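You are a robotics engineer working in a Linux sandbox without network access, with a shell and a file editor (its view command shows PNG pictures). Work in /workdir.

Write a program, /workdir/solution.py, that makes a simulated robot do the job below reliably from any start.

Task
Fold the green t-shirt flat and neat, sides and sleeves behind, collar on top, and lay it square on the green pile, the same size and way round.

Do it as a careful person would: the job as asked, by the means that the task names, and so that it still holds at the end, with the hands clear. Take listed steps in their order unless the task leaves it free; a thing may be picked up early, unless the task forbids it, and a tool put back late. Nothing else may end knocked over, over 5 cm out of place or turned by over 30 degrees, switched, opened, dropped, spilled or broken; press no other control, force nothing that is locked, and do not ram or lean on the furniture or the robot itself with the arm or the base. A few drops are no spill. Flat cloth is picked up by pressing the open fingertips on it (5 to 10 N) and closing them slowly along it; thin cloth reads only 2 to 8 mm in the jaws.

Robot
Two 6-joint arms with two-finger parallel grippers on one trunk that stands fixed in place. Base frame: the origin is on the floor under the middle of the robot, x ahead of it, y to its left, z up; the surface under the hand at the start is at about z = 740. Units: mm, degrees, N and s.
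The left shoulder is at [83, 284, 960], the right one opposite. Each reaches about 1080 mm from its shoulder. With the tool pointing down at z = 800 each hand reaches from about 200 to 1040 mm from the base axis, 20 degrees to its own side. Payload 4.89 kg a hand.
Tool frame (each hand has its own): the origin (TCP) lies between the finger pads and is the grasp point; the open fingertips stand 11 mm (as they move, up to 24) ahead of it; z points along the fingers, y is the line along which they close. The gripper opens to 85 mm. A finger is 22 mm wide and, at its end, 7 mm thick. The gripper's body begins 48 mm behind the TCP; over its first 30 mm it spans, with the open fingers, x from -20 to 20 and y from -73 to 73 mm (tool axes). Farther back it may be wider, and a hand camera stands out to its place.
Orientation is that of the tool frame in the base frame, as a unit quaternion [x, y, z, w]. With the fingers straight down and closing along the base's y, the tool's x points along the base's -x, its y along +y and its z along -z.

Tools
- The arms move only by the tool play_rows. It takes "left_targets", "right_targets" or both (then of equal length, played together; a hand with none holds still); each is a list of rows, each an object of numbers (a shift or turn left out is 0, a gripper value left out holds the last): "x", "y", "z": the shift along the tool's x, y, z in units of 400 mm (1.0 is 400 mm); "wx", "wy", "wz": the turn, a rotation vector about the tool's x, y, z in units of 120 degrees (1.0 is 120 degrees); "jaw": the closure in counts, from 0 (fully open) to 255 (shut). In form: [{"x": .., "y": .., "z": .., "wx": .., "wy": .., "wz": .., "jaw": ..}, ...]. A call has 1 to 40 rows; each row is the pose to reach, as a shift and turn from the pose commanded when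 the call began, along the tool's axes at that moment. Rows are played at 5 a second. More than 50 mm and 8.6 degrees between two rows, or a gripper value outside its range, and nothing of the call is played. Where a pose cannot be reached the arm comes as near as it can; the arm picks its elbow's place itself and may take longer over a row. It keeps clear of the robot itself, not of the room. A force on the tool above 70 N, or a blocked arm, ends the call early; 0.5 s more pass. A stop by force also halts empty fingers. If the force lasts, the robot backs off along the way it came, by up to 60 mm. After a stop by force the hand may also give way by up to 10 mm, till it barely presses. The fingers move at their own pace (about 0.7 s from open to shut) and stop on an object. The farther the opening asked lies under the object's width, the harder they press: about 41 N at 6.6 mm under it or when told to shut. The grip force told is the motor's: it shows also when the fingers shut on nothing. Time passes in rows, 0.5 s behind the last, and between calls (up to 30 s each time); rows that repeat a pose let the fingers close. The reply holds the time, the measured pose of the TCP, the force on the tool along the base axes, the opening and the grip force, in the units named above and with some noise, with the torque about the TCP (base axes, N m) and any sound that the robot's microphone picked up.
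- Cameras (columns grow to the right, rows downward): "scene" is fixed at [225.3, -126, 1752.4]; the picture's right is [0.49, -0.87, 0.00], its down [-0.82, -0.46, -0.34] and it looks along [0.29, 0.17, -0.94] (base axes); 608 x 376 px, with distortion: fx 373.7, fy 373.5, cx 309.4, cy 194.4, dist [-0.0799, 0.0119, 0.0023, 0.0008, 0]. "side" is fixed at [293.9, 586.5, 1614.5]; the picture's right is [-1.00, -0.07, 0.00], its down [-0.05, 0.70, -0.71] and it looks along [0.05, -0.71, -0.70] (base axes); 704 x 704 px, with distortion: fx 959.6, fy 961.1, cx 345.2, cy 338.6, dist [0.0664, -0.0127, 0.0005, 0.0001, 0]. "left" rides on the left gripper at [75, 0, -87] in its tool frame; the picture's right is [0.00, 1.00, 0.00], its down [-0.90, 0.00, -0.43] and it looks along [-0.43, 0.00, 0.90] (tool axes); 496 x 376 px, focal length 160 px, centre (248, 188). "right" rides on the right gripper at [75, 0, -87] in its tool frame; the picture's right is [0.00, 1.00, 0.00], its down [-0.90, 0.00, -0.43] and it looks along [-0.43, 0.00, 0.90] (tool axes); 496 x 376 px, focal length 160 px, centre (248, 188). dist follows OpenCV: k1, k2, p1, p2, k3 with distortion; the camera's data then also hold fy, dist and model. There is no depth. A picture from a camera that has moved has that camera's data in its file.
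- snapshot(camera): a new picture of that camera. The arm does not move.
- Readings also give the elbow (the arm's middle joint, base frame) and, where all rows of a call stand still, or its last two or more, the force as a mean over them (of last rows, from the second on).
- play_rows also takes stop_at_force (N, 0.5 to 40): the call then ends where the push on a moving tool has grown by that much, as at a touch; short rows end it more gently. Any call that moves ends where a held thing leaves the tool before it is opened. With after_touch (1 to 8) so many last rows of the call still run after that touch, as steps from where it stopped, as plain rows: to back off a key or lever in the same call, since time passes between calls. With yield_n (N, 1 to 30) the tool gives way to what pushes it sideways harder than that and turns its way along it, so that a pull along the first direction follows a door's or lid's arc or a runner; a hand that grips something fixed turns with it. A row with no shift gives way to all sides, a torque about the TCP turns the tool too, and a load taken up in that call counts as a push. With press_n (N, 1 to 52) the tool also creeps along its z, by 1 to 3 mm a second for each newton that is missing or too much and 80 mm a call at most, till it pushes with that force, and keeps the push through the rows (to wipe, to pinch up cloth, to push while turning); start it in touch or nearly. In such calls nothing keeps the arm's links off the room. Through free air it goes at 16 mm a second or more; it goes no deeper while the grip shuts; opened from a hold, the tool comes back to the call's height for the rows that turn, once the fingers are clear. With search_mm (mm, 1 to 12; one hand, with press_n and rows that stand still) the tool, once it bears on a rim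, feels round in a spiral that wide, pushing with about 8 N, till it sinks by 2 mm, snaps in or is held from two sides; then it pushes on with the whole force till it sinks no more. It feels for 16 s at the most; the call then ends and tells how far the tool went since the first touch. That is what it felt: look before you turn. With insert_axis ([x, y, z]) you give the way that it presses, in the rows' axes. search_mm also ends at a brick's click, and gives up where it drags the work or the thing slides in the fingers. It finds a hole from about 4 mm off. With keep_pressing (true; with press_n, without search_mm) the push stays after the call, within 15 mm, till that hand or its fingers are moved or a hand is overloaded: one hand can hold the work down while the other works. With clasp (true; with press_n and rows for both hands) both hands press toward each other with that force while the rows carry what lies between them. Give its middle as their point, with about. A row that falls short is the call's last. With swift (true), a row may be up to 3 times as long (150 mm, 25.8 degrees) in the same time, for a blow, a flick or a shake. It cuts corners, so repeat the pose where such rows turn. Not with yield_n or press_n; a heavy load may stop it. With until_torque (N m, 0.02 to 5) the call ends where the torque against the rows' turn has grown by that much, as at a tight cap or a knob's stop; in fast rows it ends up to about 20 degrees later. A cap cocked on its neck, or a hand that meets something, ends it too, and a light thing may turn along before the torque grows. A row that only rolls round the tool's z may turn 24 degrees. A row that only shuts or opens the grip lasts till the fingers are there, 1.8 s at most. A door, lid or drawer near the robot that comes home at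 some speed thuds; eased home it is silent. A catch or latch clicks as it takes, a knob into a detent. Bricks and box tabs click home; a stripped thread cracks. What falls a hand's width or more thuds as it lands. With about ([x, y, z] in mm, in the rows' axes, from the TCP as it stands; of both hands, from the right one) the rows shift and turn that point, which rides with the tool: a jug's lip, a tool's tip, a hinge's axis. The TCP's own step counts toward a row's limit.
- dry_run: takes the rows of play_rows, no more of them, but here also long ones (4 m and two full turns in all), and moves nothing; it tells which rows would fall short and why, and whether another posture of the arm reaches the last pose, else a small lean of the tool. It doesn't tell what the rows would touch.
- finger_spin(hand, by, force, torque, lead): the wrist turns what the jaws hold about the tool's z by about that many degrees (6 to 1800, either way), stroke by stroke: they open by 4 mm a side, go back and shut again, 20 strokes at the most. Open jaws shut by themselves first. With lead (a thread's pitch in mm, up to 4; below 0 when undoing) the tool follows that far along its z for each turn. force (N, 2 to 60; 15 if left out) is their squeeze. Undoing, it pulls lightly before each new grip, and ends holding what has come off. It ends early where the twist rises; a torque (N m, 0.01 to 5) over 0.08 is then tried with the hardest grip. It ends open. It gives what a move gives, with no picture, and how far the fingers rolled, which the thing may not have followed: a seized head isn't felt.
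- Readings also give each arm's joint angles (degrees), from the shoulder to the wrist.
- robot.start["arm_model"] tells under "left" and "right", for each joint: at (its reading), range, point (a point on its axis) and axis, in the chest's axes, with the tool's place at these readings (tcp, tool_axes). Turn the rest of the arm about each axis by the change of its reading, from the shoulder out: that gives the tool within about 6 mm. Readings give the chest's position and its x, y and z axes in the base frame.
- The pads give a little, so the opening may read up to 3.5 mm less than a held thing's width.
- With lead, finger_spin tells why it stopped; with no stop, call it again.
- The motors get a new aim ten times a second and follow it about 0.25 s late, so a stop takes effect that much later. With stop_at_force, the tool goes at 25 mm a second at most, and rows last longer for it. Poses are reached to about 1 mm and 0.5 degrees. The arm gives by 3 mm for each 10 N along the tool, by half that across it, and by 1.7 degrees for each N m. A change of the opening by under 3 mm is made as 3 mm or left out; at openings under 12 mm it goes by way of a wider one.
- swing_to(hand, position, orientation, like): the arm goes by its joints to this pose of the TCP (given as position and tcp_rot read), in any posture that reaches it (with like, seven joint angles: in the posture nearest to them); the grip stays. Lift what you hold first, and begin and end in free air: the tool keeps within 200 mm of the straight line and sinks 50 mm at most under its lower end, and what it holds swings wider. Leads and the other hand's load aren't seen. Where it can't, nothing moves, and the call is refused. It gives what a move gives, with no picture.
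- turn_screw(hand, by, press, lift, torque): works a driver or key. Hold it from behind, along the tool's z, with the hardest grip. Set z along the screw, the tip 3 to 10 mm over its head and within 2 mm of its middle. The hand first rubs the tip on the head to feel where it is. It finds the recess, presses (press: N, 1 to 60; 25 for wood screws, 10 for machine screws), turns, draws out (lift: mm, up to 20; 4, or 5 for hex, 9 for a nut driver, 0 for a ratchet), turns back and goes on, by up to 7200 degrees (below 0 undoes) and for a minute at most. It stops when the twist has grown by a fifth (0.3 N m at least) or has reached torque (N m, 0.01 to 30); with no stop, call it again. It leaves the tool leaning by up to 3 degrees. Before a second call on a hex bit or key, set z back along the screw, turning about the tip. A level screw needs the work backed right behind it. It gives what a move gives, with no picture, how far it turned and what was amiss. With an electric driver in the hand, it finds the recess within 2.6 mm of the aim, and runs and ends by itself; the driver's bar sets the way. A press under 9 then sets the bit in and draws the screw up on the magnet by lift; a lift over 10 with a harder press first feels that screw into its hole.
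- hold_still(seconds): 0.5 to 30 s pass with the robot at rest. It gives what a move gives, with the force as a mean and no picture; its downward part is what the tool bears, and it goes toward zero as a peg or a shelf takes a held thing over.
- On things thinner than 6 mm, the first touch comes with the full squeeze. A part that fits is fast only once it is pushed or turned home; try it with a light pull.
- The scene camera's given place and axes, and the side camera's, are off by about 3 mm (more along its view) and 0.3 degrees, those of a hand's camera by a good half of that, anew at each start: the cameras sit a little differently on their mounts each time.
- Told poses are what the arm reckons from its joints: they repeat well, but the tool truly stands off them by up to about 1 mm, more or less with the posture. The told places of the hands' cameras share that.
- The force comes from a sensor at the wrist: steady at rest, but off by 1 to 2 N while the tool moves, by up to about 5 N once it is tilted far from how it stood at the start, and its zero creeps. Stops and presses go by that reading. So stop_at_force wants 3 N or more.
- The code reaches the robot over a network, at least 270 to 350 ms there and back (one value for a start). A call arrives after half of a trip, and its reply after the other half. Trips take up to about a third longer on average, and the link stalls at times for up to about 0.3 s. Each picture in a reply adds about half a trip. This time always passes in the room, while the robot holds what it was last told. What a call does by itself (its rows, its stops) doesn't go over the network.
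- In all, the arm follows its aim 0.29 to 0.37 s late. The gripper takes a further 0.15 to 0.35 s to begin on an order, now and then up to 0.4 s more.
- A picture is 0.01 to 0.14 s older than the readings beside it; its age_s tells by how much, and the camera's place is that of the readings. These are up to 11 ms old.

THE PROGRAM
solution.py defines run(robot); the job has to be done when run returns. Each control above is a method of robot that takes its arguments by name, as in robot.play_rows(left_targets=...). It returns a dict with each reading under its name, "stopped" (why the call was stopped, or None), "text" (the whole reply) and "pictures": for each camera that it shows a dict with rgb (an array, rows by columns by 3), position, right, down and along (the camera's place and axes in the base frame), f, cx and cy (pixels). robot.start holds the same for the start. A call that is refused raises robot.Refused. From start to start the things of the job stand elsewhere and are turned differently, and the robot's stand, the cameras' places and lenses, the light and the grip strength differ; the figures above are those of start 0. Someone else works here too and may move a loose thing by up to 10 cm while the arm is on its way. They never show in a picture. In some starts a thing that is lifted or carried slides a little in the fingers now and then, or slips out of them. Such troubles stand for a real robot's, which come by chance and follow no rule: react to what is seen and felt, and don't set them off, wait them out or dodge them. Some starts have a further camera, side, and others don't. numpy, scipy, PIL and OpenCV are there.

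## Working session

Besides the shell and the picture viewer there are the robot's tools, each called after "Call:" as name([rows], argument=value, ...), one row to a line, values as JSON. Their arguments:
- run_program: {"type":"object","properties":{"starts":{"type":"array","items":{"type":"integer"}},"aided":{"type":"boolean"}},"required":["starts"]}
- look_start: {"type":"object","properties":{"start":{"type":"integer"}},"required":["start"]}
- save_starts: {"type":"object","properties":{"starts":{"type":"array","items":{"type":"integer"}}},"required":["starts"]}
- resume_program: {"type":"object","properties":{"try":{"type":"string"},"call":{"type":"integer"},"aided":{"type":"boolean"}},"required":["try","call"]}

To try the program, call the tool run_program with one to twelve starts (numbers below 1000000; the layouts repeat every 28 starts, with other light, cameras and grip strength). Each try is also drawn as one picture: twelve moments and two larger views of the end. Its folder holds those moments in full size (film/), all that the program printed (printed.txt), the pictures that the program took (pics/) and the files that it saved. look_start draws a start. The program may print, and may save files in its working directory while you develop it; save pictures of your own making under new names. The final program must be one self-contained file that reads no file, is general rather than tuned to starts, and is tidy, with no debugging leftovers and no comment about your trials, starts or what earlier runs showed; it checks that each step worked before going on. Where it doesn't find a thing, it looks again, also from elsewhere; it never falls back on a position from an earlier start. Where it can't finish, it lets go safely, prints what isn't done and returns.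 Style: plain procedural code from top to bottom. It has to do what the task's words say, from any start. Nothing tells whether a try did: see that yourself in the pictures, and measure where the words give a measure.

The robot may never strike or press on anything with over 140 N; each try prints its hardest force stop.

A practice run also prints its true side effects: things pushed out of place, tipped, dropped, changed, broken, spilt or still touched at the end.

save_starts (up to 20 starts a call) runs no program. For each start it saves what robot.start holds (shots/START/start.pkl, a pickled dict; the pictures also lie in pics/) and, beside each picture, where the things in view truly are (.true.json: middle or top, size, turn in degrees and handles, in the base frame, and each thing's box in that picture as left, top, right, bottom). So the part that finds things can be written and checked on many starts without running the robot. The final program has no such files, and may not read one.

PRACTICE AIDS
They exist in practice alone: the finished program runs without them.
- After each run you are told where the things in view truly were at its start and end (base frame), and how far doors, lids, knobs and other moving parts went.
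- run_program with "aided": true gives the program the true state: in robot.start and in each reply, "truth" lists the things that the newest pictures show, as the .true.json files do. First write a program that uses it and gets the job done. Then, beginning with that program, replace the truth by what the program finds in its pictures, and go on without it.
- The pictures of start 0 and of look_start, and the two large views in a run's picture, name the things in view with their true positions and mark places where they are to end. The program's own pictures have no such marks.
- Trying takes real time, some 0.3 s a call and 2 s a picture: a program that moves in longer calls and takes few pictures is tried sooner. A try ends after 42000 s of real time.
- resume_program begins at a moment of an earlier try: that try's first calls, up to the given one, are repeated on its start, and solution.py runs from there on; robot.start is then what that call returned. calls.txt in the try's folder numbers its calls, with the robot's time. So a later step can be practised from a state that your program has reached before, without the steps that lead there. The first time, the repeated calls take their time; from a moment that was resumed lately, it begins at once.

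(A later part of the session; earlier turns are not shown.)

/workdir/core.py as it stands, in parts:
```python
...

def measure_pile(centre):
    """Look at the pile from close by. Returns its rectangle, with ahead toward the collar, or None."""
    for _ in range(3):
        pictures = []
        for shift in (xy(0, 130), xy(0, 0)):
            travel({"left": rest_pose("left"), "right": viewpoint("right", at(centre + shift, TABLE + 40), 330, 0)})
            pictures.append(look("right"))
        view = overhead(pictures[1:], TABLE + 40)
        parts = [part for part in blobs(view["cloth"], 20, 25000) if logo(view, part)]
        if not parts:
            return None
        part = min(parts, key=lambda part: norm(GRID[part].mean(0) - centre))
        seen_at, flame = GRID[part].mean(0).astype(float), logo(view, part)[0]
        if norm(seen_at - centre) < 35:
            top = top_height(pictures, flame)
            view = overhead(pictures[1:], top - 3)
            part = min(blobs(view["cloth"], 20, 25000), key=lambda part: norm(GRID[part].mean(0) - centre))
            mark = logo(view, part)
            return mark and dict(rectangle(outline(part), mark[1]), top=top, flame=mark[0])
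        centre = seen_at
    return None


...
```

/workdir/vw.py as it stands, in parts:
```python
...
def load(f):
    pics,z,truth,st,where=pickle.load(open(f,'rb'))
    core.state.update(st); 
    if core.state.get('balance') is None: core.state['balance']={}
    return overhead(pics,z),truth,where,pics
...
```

View /workdir/pics/c.png

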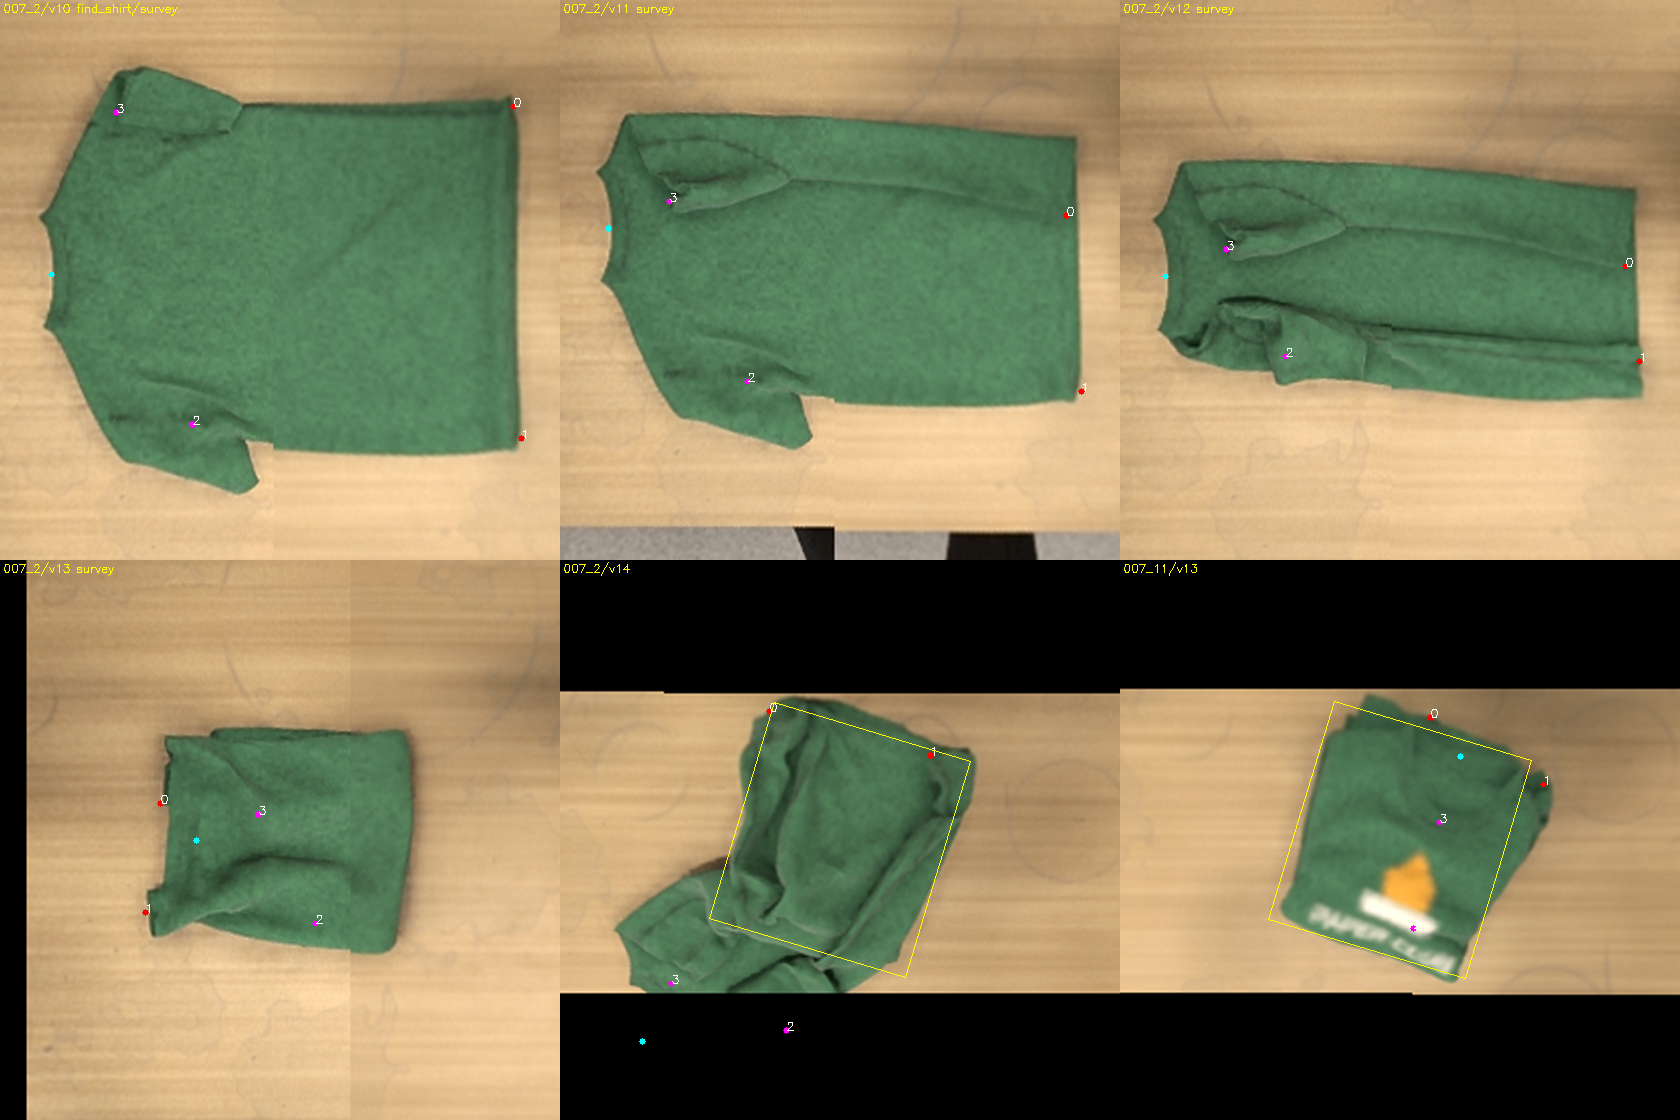

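View /workdir/runs/007_start11/film.png

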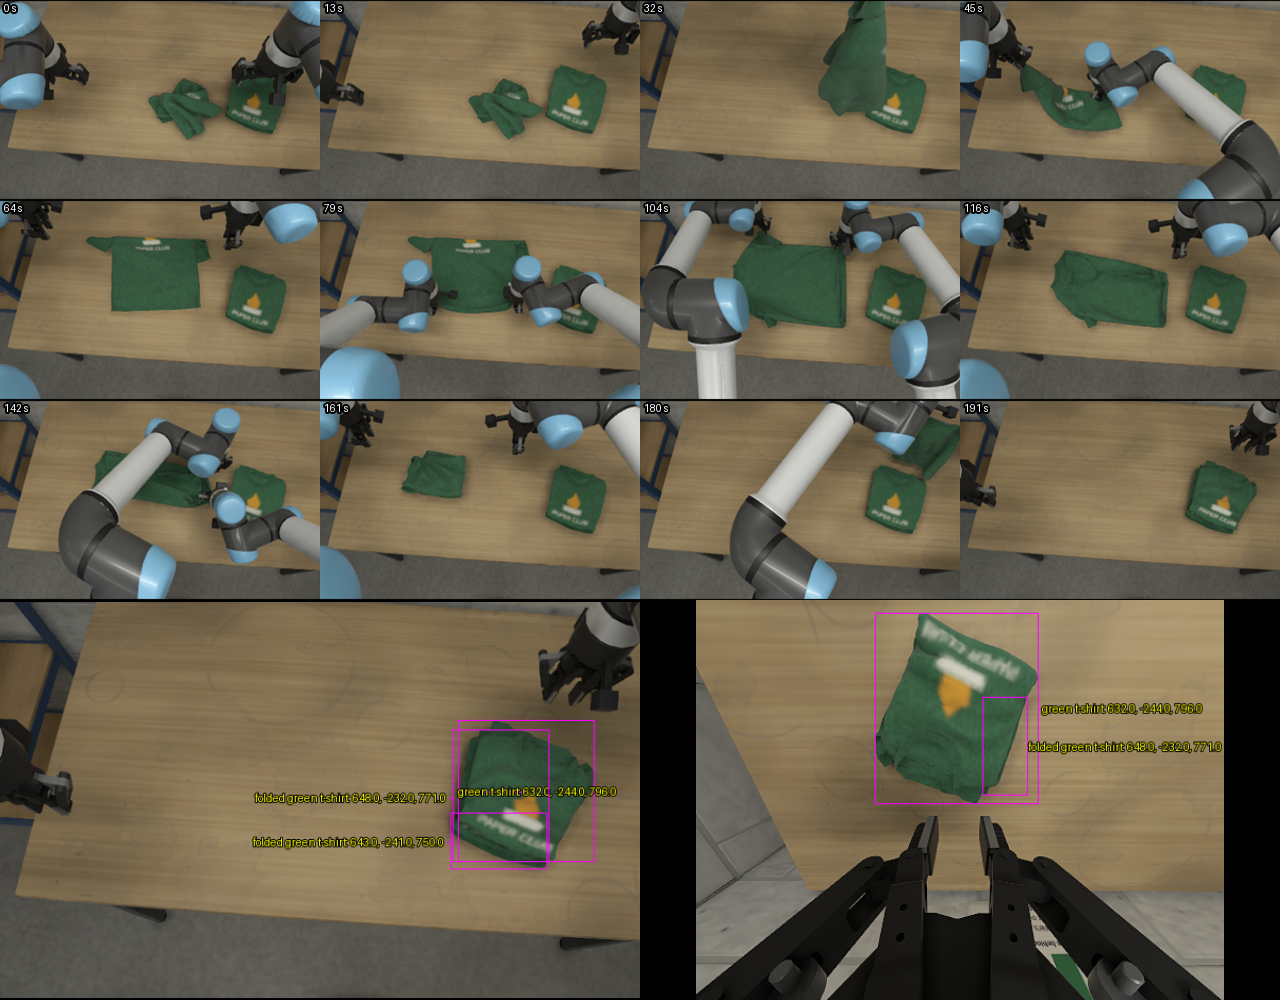

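```bash
cd /workdir && grep -n -B3 -A3 "!" runs/007_start3/log.txt | grep -v "^[0-9]*-      " | cut -c1-260 | tail -32; for k in 0 1 2 3 4 5 6 7 8 9 10 11; do echo "== $k: $(grep -c . runs/007_start$k/log.txt)" $(grep -o "view v[0-9]* after call [0-9]* [a-z_/]*" runs/007_start$k/log.txt | awk '{print $2":"$5":"$6}' | tr '\n' ' ' | sed 's/find_shirt.survey/S/g; s/measure_pile/P/g;s/find_table[a-z_/]*/T/g'); done; python3 vw.py a 6 420 290 007_start6:5: 007_start9:5: 007_start10:5: 007_start2:5:11
```

```text
30-#25 [599s] draw_out/lay_by_tips/hang_and_lay/pinch t=49.8 l [539.0, 259.7, 1064.0] F[-0.3, -0.1, -0.5] o2.4 r [575.5, 24.3, 770.0] F[-1.0, 1.7, 7.1] o5.2 gap 146
31-#26 [745s] draw_out/lay_by_tips/hang_and_lay/carry t=53.0 l [430.1, 290.4, 1213.6] F[0.3, 0.1, -1.0] o2.4 r [429.0, -130.6, 1212.4] F[-0.1, 0.8, -1.2] o5.2 gap 287
32-#27 [841s] draw_out/lay_by_tips/hang_and_lay t=55.4 l [430.2, 315.6, 1214.1] F[0.2, -1.7, -0.4] o2.4 r [429.6, -156.2, 1212.4] F[-0.5, 2.8, -0.7] o5.2 gap 338
33:    ! ["stopped in row 5 (left hand): the force on the tool changed by as much as was asked; the commanded pose now lies on the row's line, as far along as the tool got"]
34-#28 [1066s] draw_out/lay_by_tips/hang_and_lay/carry t=60.0 l [830.4, 310.4, 786.1] F[-0.5, -0.9, 0.0] o2.4 r [829.9, -150.4, 786.7] F[-0.4, 1.2, 0.4] o5.2 gap 327
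35-#29 [1128s] draw_out/lay_by_tips/hang_and_lay/set_down t=61.3 l [830.3, 310.2, 786.2] F[-0.6, -0.9, 0.2] o2.4 r [829.9, -150.3, 786.4] F[0.1, 1.4, 0.2] o5.2 gap 326
36-#30 [1192s] draw_out/lay_by_tips/hang_and_lay/set_down/let_go t=63.2 l [830.2, 310.2, 786.1] F[-0.4, 0.4, 0.2] o32.4 r [829.9, -150.3, 786.4] F[0.1, 0.4, 0.1] o32.0 gap 326
--
44-#37 [1363s] lay_by_hem/hang_and_lay/pinch t=77.3 l [544.2, 123.7, 766.0] F[-1.2, 1.1, 6.0] o3.2 r [586.7, -174.1, 766.9] F[-1.0, 0.2, 6.6] o3.2 gap 154
45-#38 [1458s] lay_by_hem/hang_and_lay/carry t=79.8 l [602.6, 132.8, 963.5] F[-0.2, 0.1, -0.9] o3.2 r [644.4, -165.5, 963.0] F[0.3, 0.3, -0.6] o3.2 gap 155
46-#39 [1514s] lay_by_hem/hang_and_lay t=82.0 l [600.1, 150.9, 963.4] F[0.1, -2.0, -0.3] o3.2 r [647.1, -183.4, 963.2] F[-0.5, 2.6, -0.5] o3.2 gap 191
47:    ! ["stopped in row 4 (left hand): the force on the tool changed by as much as was asked; the commanded pose now lies on the row's line, as far along as the tool got"]
48-#40 [1720s] lay_by_hem/hang_and_lay/carry t=90.0 l [798.5, -160.9, 777.8] F[-1.9, 0.6, 0.9] o2.8 r [475.1, -165.6, 775.8] F[0.9, 0.7, 0.1] o3.2 gap 141
49-#41 [1756s] lay_by_hem/hang_and_lay/set_down t=91.3 l [798.5, -160.2, 778.1] F[-2.0, 0.3, 1.0] o2.8 r [475.3, -165.5, 776.0] F[0.7, 0.7, -0.1] o3.2 gap 141
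50-#42 [1800s] lay_by_hem/hang_and_lay/set_down/let_go t=93.1 l [799.6, -160.8, 778.2] F[-0.8, 0.2, 0.8] o32.0 r [475.3, -165.5, 776.0] F[0.0, 0.5, -0.1] o32.4 gap 143
--
92-#78 [3114s] put_on_pile/pinch t=168.6 l [719.1, 276.4, 777.6] F[-1.0, 0.5, 1.3] o55.2 r [585.5, 306.6, 778.3] F[0.4, 1.1, 0.3] o54.8 gap 28
93-#79 [3226s] put_on_pile/pinch t=172.0 l [719.3, 271.8, 768.2] F[-0.4, -0.6, 9.2] o6.8 r [590.1, 303.4, 769.5] F[-2.2, 0.3, 9.1] o3.2 gap 24
94-#80 [3380s] put_on_pile/carry t=177.1 l [555.2, -233.6, 1068.7] F[-2.2, 2.2, -0.6] o5.6 r [517.8, -343.6, 1066.0] F[1.9, -1.9, -0.4] o3.2 gap -1
95:    ! ['stops so far: 1, the hardest at 82 N', 'stopped in row 22 (left hand): the force on the tool passed its limit at 82 N (the readings are from after the stop) (hand on the other arm); the commanded pose is now the measured one']
96-#82 [3589s] put_on_pile/carry t=183.3 l [682.8, -448.7, 807.1] F[-0.1, -3.3, 2.1] o5.2 r [747.8, -596.6, 832.3] F[-1.5, 2.2, 0.2] o3.2 gap 115
97:    ! ['stops so far: 1, the hardest at 82 N']
98-#83 [3626s] put_on_pile/set_down t=184.5 l [682.7, -448.7, 807.0] F[0.1, -3.6, 2.5] o5.2 r [747.5, -596.8, 832.3] F[-1.4, 2.1, 0.6] o3.2 gap 115
99:    ! ['stops so far: 1, the hardest at 82 N']
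100-#84 [3661s] put_on_pile/set_down/let_go t=186.1 l [683.6, -448.3, 806.7] F[0.7, -1.7, 3.6] o32.4 r [747.6, -597.1, 832.0] F[0.1, 0.0, -0.3] o32.4 gap 115
101:    ! ['stops so far: 1, the hardest at 82 N']
102-#85 [3714s] travel t=190.4 l [469.4, 469.0, 1081.9] F[0.3, 0.0, -0.3] o32.4 r [692.5, -558.9, 1020.1] F[-0.2, 0.3, -0.6] o32.4 gap 517
103:    ! ['stops so far: 1, the hardest at 82 N']
104-    view v13 after call 86  truth [[639.0, -405.0, 789.0], [763.0, -588.0, 774.0], [524.0, -435.0, 783.0], [471.0, -383.0, 761.0]] neck [475.0, -327.0, 742.0] open 0.33 top 848.0
== 0: 99 v01:3:T v02:6:T v03:6:T v04:10:P v05:10:P v06:13:S v07:22:draw_out v08:33:S v09:45:S v10:55:survey v11:65:survey v12:75:survey v13:86:
== 1: 99 v01:3:T v02:6:T v03:6:T v04:10:P v05:10:P v06:13:S v07:22:draw_out v08:33:S v09:45:S v10:55:survey v11:65:survey v12:75:survey v13:86:
== 2: 113 v01:3:T v02:6:T v03:6:T v04:10:P v05:10:P v06:13:S v07:22:draw_out v08:33:S v09:45:S v10:57:S v11:67:survey v12:77:survey v13:87:survey v14:98:
== 3: 104 v01:3:T v02:6:T v03:6:T v04:10:P v05:10:P v06:13:S v07:22:draw_out v08:33:S v09:45:S v10:55:survey v11:65:survey v12:75:survey v13:86:
== 4: 99 v01:3:T v02:6:T v03:6:T v04:10:P v05:10:P v06:13:S v07:22:draw_out v08:33:S v09:45:S v10:55:survey v11:65:survey v12:75:survey v13:86:
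== 5: 109 v01:3:T v02:6:T v03:6:T v04:10:P v05:10:P v06:13:S v07:22:draw_out v08:33:S v09:45:S v10:55:survey v11:65:survey v12:74:survey v13:84:survey v14:95:
== 6: 82 v01:3:T v02:6:T v03:6:T v04:10:P v05:10:P v06:13:S v07:22:draw_out v08:33:S v09:46:S v10:58:S
== 7: 99 v01:3:T v02:6:T v03:6:T v04:10:P v05:10:P v06:13:S v07:22:draw_out v08:33:S v09:45:S v10:55:survey v11:65:survey v12:75:survey v13:86:
== 8: 99 v01:3:T v02:6:T v03:6:T v04:10:P v05:10:P v06:13:S v07:22:draw_out v08:33:S v09:45:S v10:55:survey v11:65:survey v12:75:survey v13:86:
== 9: 78 v01:3:T v02:6:T v03:6:T v04:10:P v05:10:P v06:13:S v07:22:draw_out v08:33:S v09:45:S v10:57:S
== 10: 78 v01:3:T v02:6:T v03:6:T v04:10:P v05:10:P v06:13:S v07:22:draw_out v08:33:S v09:45:S v10:57:S
== 11: 99 v01:3:T v02:6:T v03:6:T v04:10:P v05:10:P v06:13:S v07:22:draw_out v08:33:S v09:45:S v10:55:survey v11:65:survey v12:75:survey v13:86:
```

View /workdir/pics/a.png

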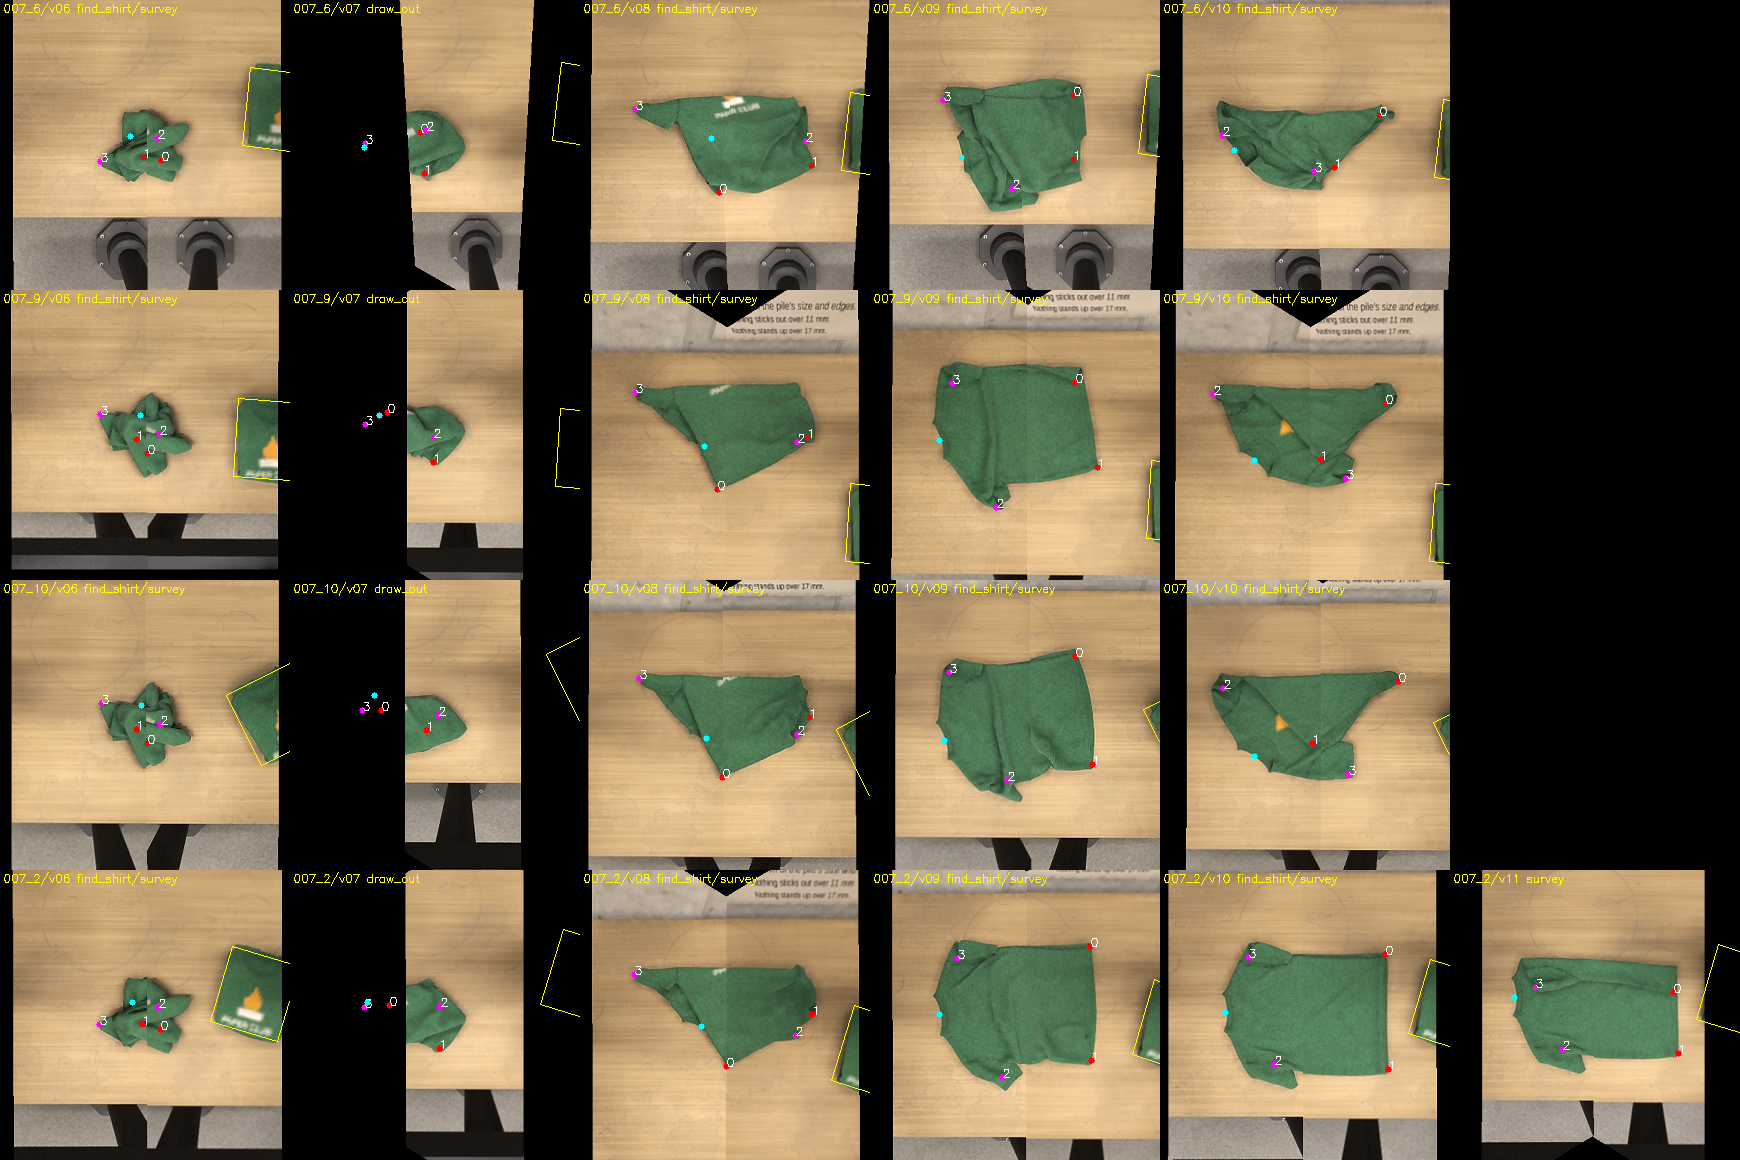

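```bash
cd /workdir && python3 vw.py a 6 400 290 runs/007_start[0134578]/v0[789].pkl runs/007_start11/v0[789].pkl; cat runs/007_start9/log.txt | grep -v "^      " | sed -n 18,50p | cut -c1-200
```

```text
#17 [56s] draw_out/pinch t=26.9 l [512.5, 83.8, 768.9] F[-0.7, 1.2, 5.8] o45.5 r [470.3, -470.1, 1080.0] F[-0.3, 0.4, 0.2] o85.3 gap 356
#18 [104s] draw_out/pinch t=29.1 l [511.8, 83.1, 766.4] F[-1.4, 0.6, 7.7] o2.3 r [470.2, -470.1, 1080.0] F[-0.2, 0.5, 0.3] o85.3 gap 356
#19 [188s] draw_out/carry t=32.7 l [509.7, -131.9, 1425.4] F[1.5, -1.1, -2.9] o2.3 r [470.3, -470.2, 1079.9] F[-0.4, 0.0, 0.1] o85.3 gap 265
#20 [258s] draw_out/carry t=36.2 l [520.5, 260.1, 1063.8] F[-0.1, 0.1, -0.5] o2.3 r [470.4, -470.1, 1079.9] F[-0.3, 0.0, 0.3] o85.3 gap 397
#21 [311s] draw_out/travel t=39.2 l [520.6, 259.9, 1063.9] F[-0.5, -0.2, -0.2] o2.3 r [517.8, -100.8, 1010.0] F[0.2, -0.4, -0.2] o85.3 gap 195
    view v07 after call 22 draw_out truth [[565.0, 195.0, 741.0], [420.0, 61.0, 742.0], [492.0, 63.0, 741.0], [530.0, 260.0, 1042.0]] neck [555.0, 220.0, 772.0] open 0.21 top 1052.0
    plan cost 0 
#23 [409s] draw_out/lay_by_tips/hang_and_lay/pinch/travel t=43.6 l [520.8, 259.8, 1063.7] F[0.3, -0.5, -0.6] o2.3 r [539.2, 5.4, 822.2] F[-0.5, 0.0, 0.8] o45.2 gap 144
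#24 [453s] draw_out/lay_by_tips/hang_and_lay/pinch t=45.3 l [520.8, 259.7, 1063.8] F[0.2, -0.4, -0.5] o2.3 r [538.3, 5.2, 767.9] F[-0.2, -0.2, 2.3] o45.2 gap 160
#25 [524s] draw_out/lay_by_tips/hang_and_lay/pinch t=47.5 l [520.7, 259.7, 1063.8] F[0.2, -0.8, -0.7] o2.3 r [538.7, 5.5, 768.3] F[-1.2, -0.3, 7.4] o3.1 gap 160
#26 [616s] draw_out/lay_by_tips/hang_and_lay/carry t=50.6 l [430.3, 296.0, 1213.7] F[-0.1, -1.3, -0.3] o2.3 r [428.8, -136.7, 1213.1] F[0.2, 0.6, -0.5] o3.1 gap 299
#27 [682s] draw_out/lay_by_tips/hang_and_lay t=53.1 l [430.4, 323.6, 1214.0] F[-0.1, -3.2, 0.1] o2.3 r [429.2, -164.4, 1213.3] F[-0.4, 2.3, 0.0] o3.1 gap 354
    ! ["stopped in row 5 (right hand): the force on the tool changed by as much as was asked; the commanded pose now lies on the row's line, as far along as the tool got"]
#28 [837s] draw_out/lay_by_tips/hang_and_lay/carry t=57.6 l [829.9, 317.8, 785.8] F[-0.6, -1.9, 0.3] o2.3 r [830.2, -157.7, 785.9] F[-0.1, 1.8, 0.3] o3.1 gap 341
#29 [883s] draw_out/lay_by_tips/hang_and_lay/set_down t=58.8 l [830.1, 317.8, 786.0] F[-0.3, -1.8, 0.3] o2.3 r [830.3, -157.6, 786.0] F[0.0, 1.4, 0.2] o3.1 gap 341
#30 [956s] draw_out/lay_by_tips/hang_and_lay/set_down/let_go t=60.5 l [830.0, 317.8, 786.0] F[-0.1, 0.0, 0.2] o32.5 r [830.3, -157.6, 786.0] F[0.0, -0.3, 0.5] o32.0 gap 341
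#31 [985s] find_shirt/survey/travel t=63.7 l [554.0, 318.8, 1074.5] F[0.0, 0.0, -0.2] o32.5 r [554.0, -203.5, 1073.8] F[0.0, -0.3, 0.2] o32.0 gap 324
    view v08 after call 33 find_shirt/survey truth [[558.0, 81.0, 752.0], [708.0, -180.0, 747.0], [693.0, -150.0, 741.0], [838.0, 319.0, 763.0]] neck [681.0, 119.0, 742.0] open 0.53 top 767.0
    plan cost 1 
#34 [999s] lay_by_apex/lay_by_tips/hang_and_lay/pinch/travel t=68.8 l [845.4, 304.0, 822.6] F[-0.1, 0.1, 0.4] o45.2 r [577.4, 70.9, 822.2] F[0.2, -0.4, 0.7] o46.0 gap 180
#36 [1029s] lay_by_apex/lay_by_tips/hang_and_lay/pinch t=71.2 l [846.3, 305.2, 767.2] F[-0.1, 0.4, 1.2] o45.2 r [576.9, 71.1, 766.7] F[0.2, 0.0, 0.7] o46.0 gap 181
#37 [1136s] lay_by_apex/lay_by_tips/hang_and_lay/pinch t=73.3 l [846.2, 304.9, 768.0] F[-0.9, -2.0, 7.6] o3.6 r [577.6, 71.1, 766.9] F[1.6, -0.5, 6.2] o2.3 gap 181
#38 [1296s] lay_by_apex/lay_by_tips/hang_and_lay/carry t=77.5 l [428.2, 277.2, 1212.4] F[-0.3, -4.5, -0.2] o3.6 r [429.3, -118.5, 1213.1] F[0.3, 3.8, -0.8] o2.3 gap 262
#39 [1356s] lay_by_apex/lay_by_tips/hang_and_lay t=79.0 l [427.5, 281.3, 1211.7] F[-0.6, -6.3, -0.4] o3.6 r [429.5, -123.9, 1213.5] F[0.3, 5.2, -0.5] o2.3 gap 272
    ! ["stopped in row 3 (left hand): the force on the tool changed by as much as was asked; the commanded pose now lies on the row's line, as far along as the tool got"]
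#40 [1524s] lay_by_apex/lay_by_tips/hang_and_lay/carry t=83.6 l [831.0, 277.1, 788.5] F[-0.8, -3.3, 0.3] o3.6 r [830.5, -116.5, 785.9] F[0.2, 3.1, 0.2] o2.3 gap 260
#41 [1563s] lay_by_apex/lay_by_tips/hang_and_lay/set_down t=84.8 l [831.3, 276.9, 788.3] F[-0.6, -3.4, 0.5] o3.6 r [830.9, -117.0, 786.0] F[-0.1, 3.0, 0.1] o2.3 gap 260
#42 [1609s] lay_by_apex/lay_by_tips/hang_and_lay/set_down/let_go t=86.5 l [831.8, 278.1, 786.9] F[-0.6, -0.3, 0.3] o32.5 r [831.0, -117.3, 784.3] F[-0.2, -0.8, 0.6] o32.5 gap 261
#43 [1637s] find_shirt/survey/travel t=89.7 l [554.5, 318.3, 1074.1] F[0.1, -0.5, 0.1] o32.5 r [553.9, -203.4, 1074.8] F[0.4, -0.4, -0.2] o32.5 gap 323
    view v09 after call 45 find_shirt/survey truth [[802.0, -83.0, 752.0], [556.0, -148.0, 751.0], [440.0, 144.0, 743.0], [800.0, 273.0, 774.0]] neck [633.0, 310.0, 742.0] open 0.83 top 778.0
    plan cost 0 
#46 [1650s] lay_by_apex/lay_by_tips/hang_and_lay/pinch/travel t=95.0 l [449.8, 143.8, 822.7] F[-0.1, -0.1, 0.8] o45.5 r [834.3, -84.5, 821.5] F[0.1, -0.5, 0.6] o45.5 gap 249
#48 [1670s] lay_by_apex/lay_by_tips/hang_and_lay/pinch t=97.4 l [450.5, 143.7, 767.1] F[-0.2, -0.2, 0.8] o45.5 r [834.3, -85.5, 767.0] F[0.0, -0.1, 1.6] o45.5 gap 256
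```

View /workdir/pics/a.png

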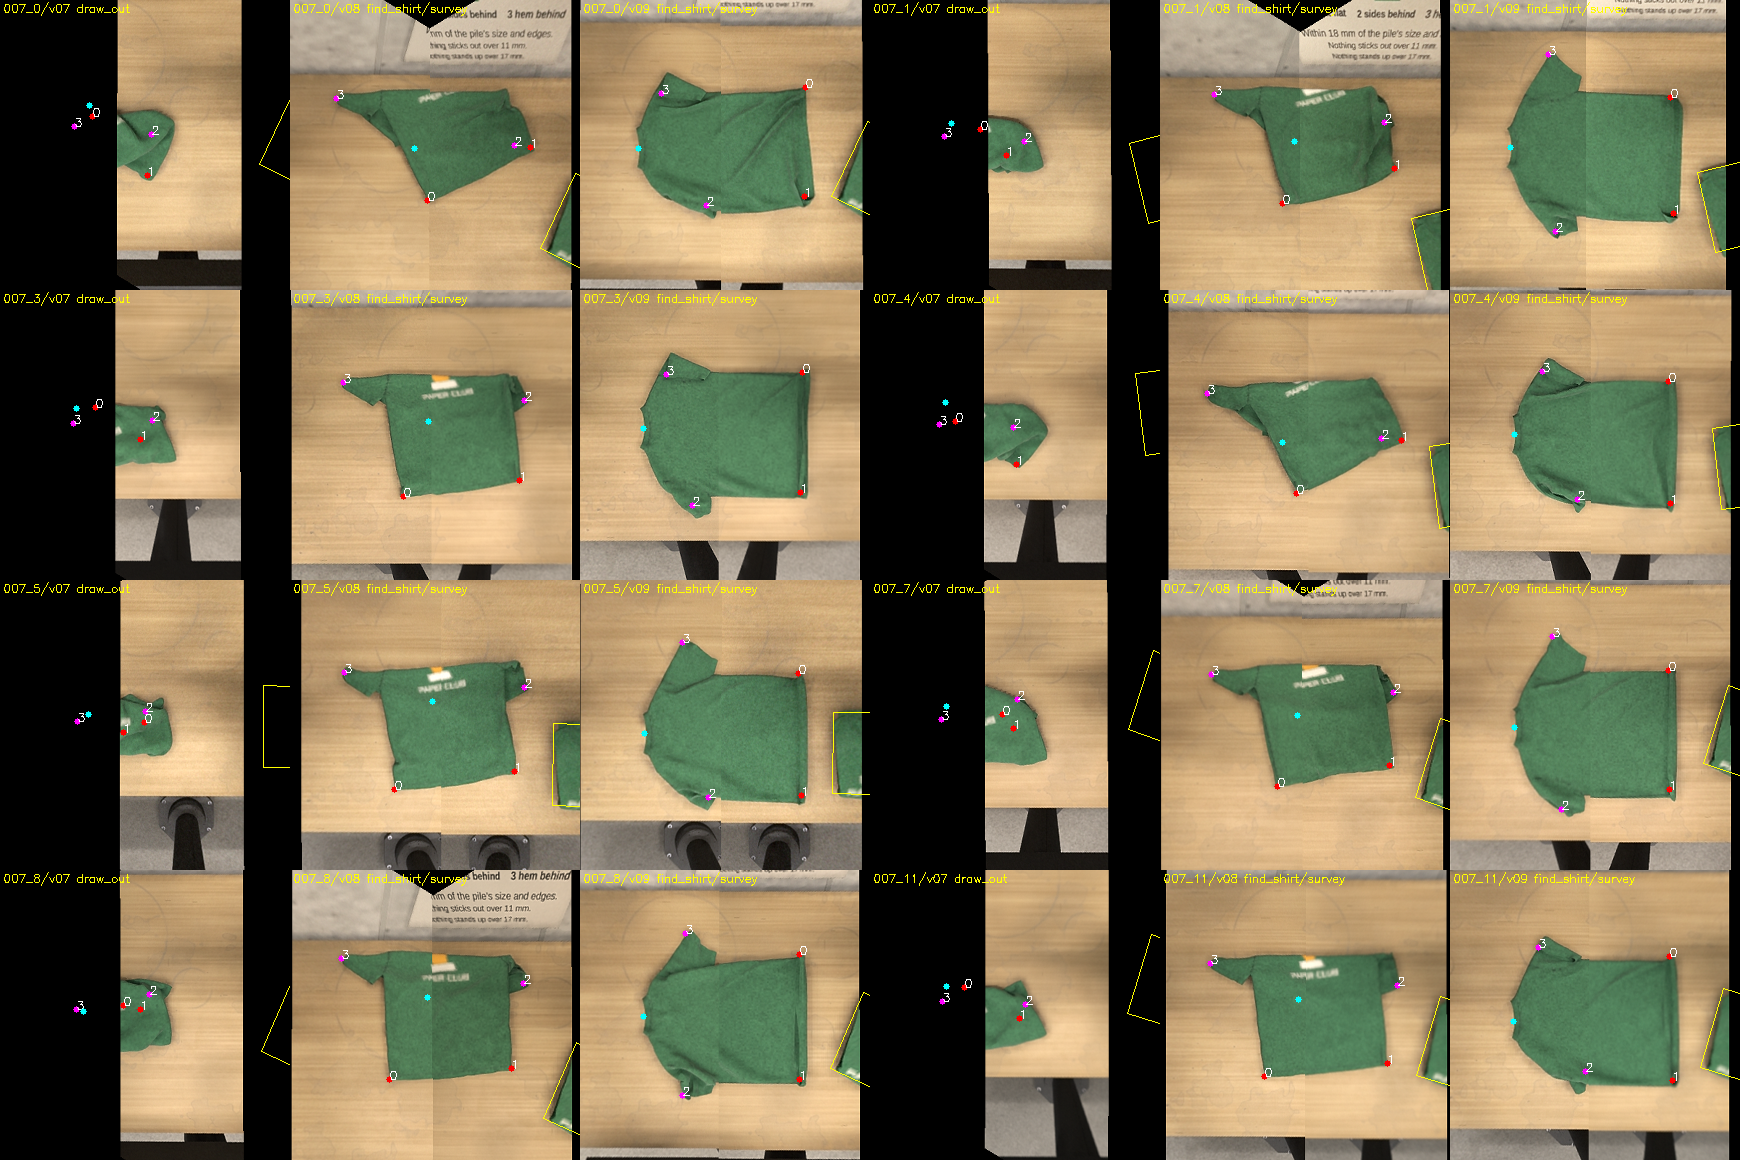

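```bash
cd /workdir && python3 - <<'EOF'
import pickle,glob
for f in ['runs/007_start11/v13.pkl']:
    p,z,t,st,w=pickle.load(open(f,'rb'))
    for x in t: print(x)
for k in [0,1,2,3,4,5,7,8,11]:
    fs=sorted(glob.glob(f'runs/007_start{k}/v*.pkl'))[-5:]
    print(k,[ [ (x['top_z']-740, x['lies_open']) for x in pickle.load(open(f,'rb'))[2] if x['name']=='green t-shirt'][0] for f in fs])
EOF
cat runs/007_start11/printed.txt | head -20; cat shots/0/pics/*scene.true.json | head -c 2500
```

```text
{'name': 'green t-shirt', 'centre': [632.0, -244.0, 796.0], 'corners': [[794.0, -197.0, 783.0], [573.0, -122.0, 805.0], [513.0, -287.0, 804.0], [714.0, -382.0, 768.0]], 'top_z': 821.0, 'own_corners': [[768.0, -264.0, 790.0], [701.0, -377.0, 752.0], [557.0, -247.0, 797.0], [663.0, -273.0, 786.0]], 'lies_open': 0.27, 'neck': [729.0, -294.0, 791.0]}
{'name': 'folded green t-shirt', 'centre': [648.0, -232.0, 771.0], 'size': [215.0, 244.0, 21.0], 'yaw': -105.0, 'tilt': 0, 'foot_top_z': [761.0, 781.0]}
{'name': 'folded green t-shirt', 'centre': [643.0, -241.0, 750.0], 'size': [215.0, 244.0, 21.0], 'yaw': -108.0, 'tilt': 0, 'foot_top_z': [738.0, 762.0]}
0 [(28.0, 0.83), (39.0, 0.65), (44.0, 0.54), (55.0, 0.29), (95.0, 0.46)]
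1 [(26.0, 0.94), (43.0, 0.66), (46.0, 0.4), (54.0, 0.23), (96.0, 0.33)]
2 [(28.0, 0.89), (35.0, 0.74), (35.0, 0.56), (41.0, 0.3), (92.0, 0.49)]
3 [(26.0, 0.87), (38.0, 0.6), (56.0, 0.36), (54.0, 0.22), (108.0, 0.33)]
4 [(31.0, 0.81), (36.0, 0.66), (39.0, 0.52), (42.0, 0.28), (98.0, 0.35)]
5 [(45.0, 0.58), (53.0, 0.38), (53.0, 0.37), (68.0, 0.19), (94.0, 0.3)]
7 [(31.0, 0.89), (41.0, 0.65), (42.0, 0.4), (49.0, 0.22), (113.0, 0.37)]
8 [(30.0, 0.83), (43.0, 0.67), (42.0, 0.54), (47.0, 0.27), (83.0, 0.44)]
11 [(31.0, 0.84), (41.0, 0.63), (41.0, 0.46), (57.0, 0.24), (81.0, 0.27)]
{"time_s": 0.0, "things": [{"name": "green t-shirt", "centre": [404.0, 13.0, 766.0], "corners": [[524.0, 14.0, 743.0], [434.0, 160.0, 748.0], [276.0, 17.0, 745.0], [373.0, -117.0, 770.0]], "top_z": 820.0, "own_corners": [[345.0, 7.0, 746.0], [384.0, 44.0, 742.0], [404.0, -22.0, 741.0], [445.0, 153.0, 747.0]], "lies_open": 0.2, "neck": [454.0, 38.0, 742.0], "box": [255, 206, 339, 286]}, {"name": "folded green t-shirt", "centre": [486.0, -365.0, 771.0], "size": [215.0, 244.0, 21.0], "yaw": -114.0, "tilt": 0, "foot_top_z": [761.0, 781.0], "box": [387, 234, 495, 341]}, {"name": "folded green t-shirt", "centre": [481.0, -367.0, 750.0], "size": [215.0, 244.0, 21.0], "yaw": -117.0, "tilt": 0, "foot_top_z": [738.0, 762.0], "box": [386, 279, 489, 343]}]}
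```

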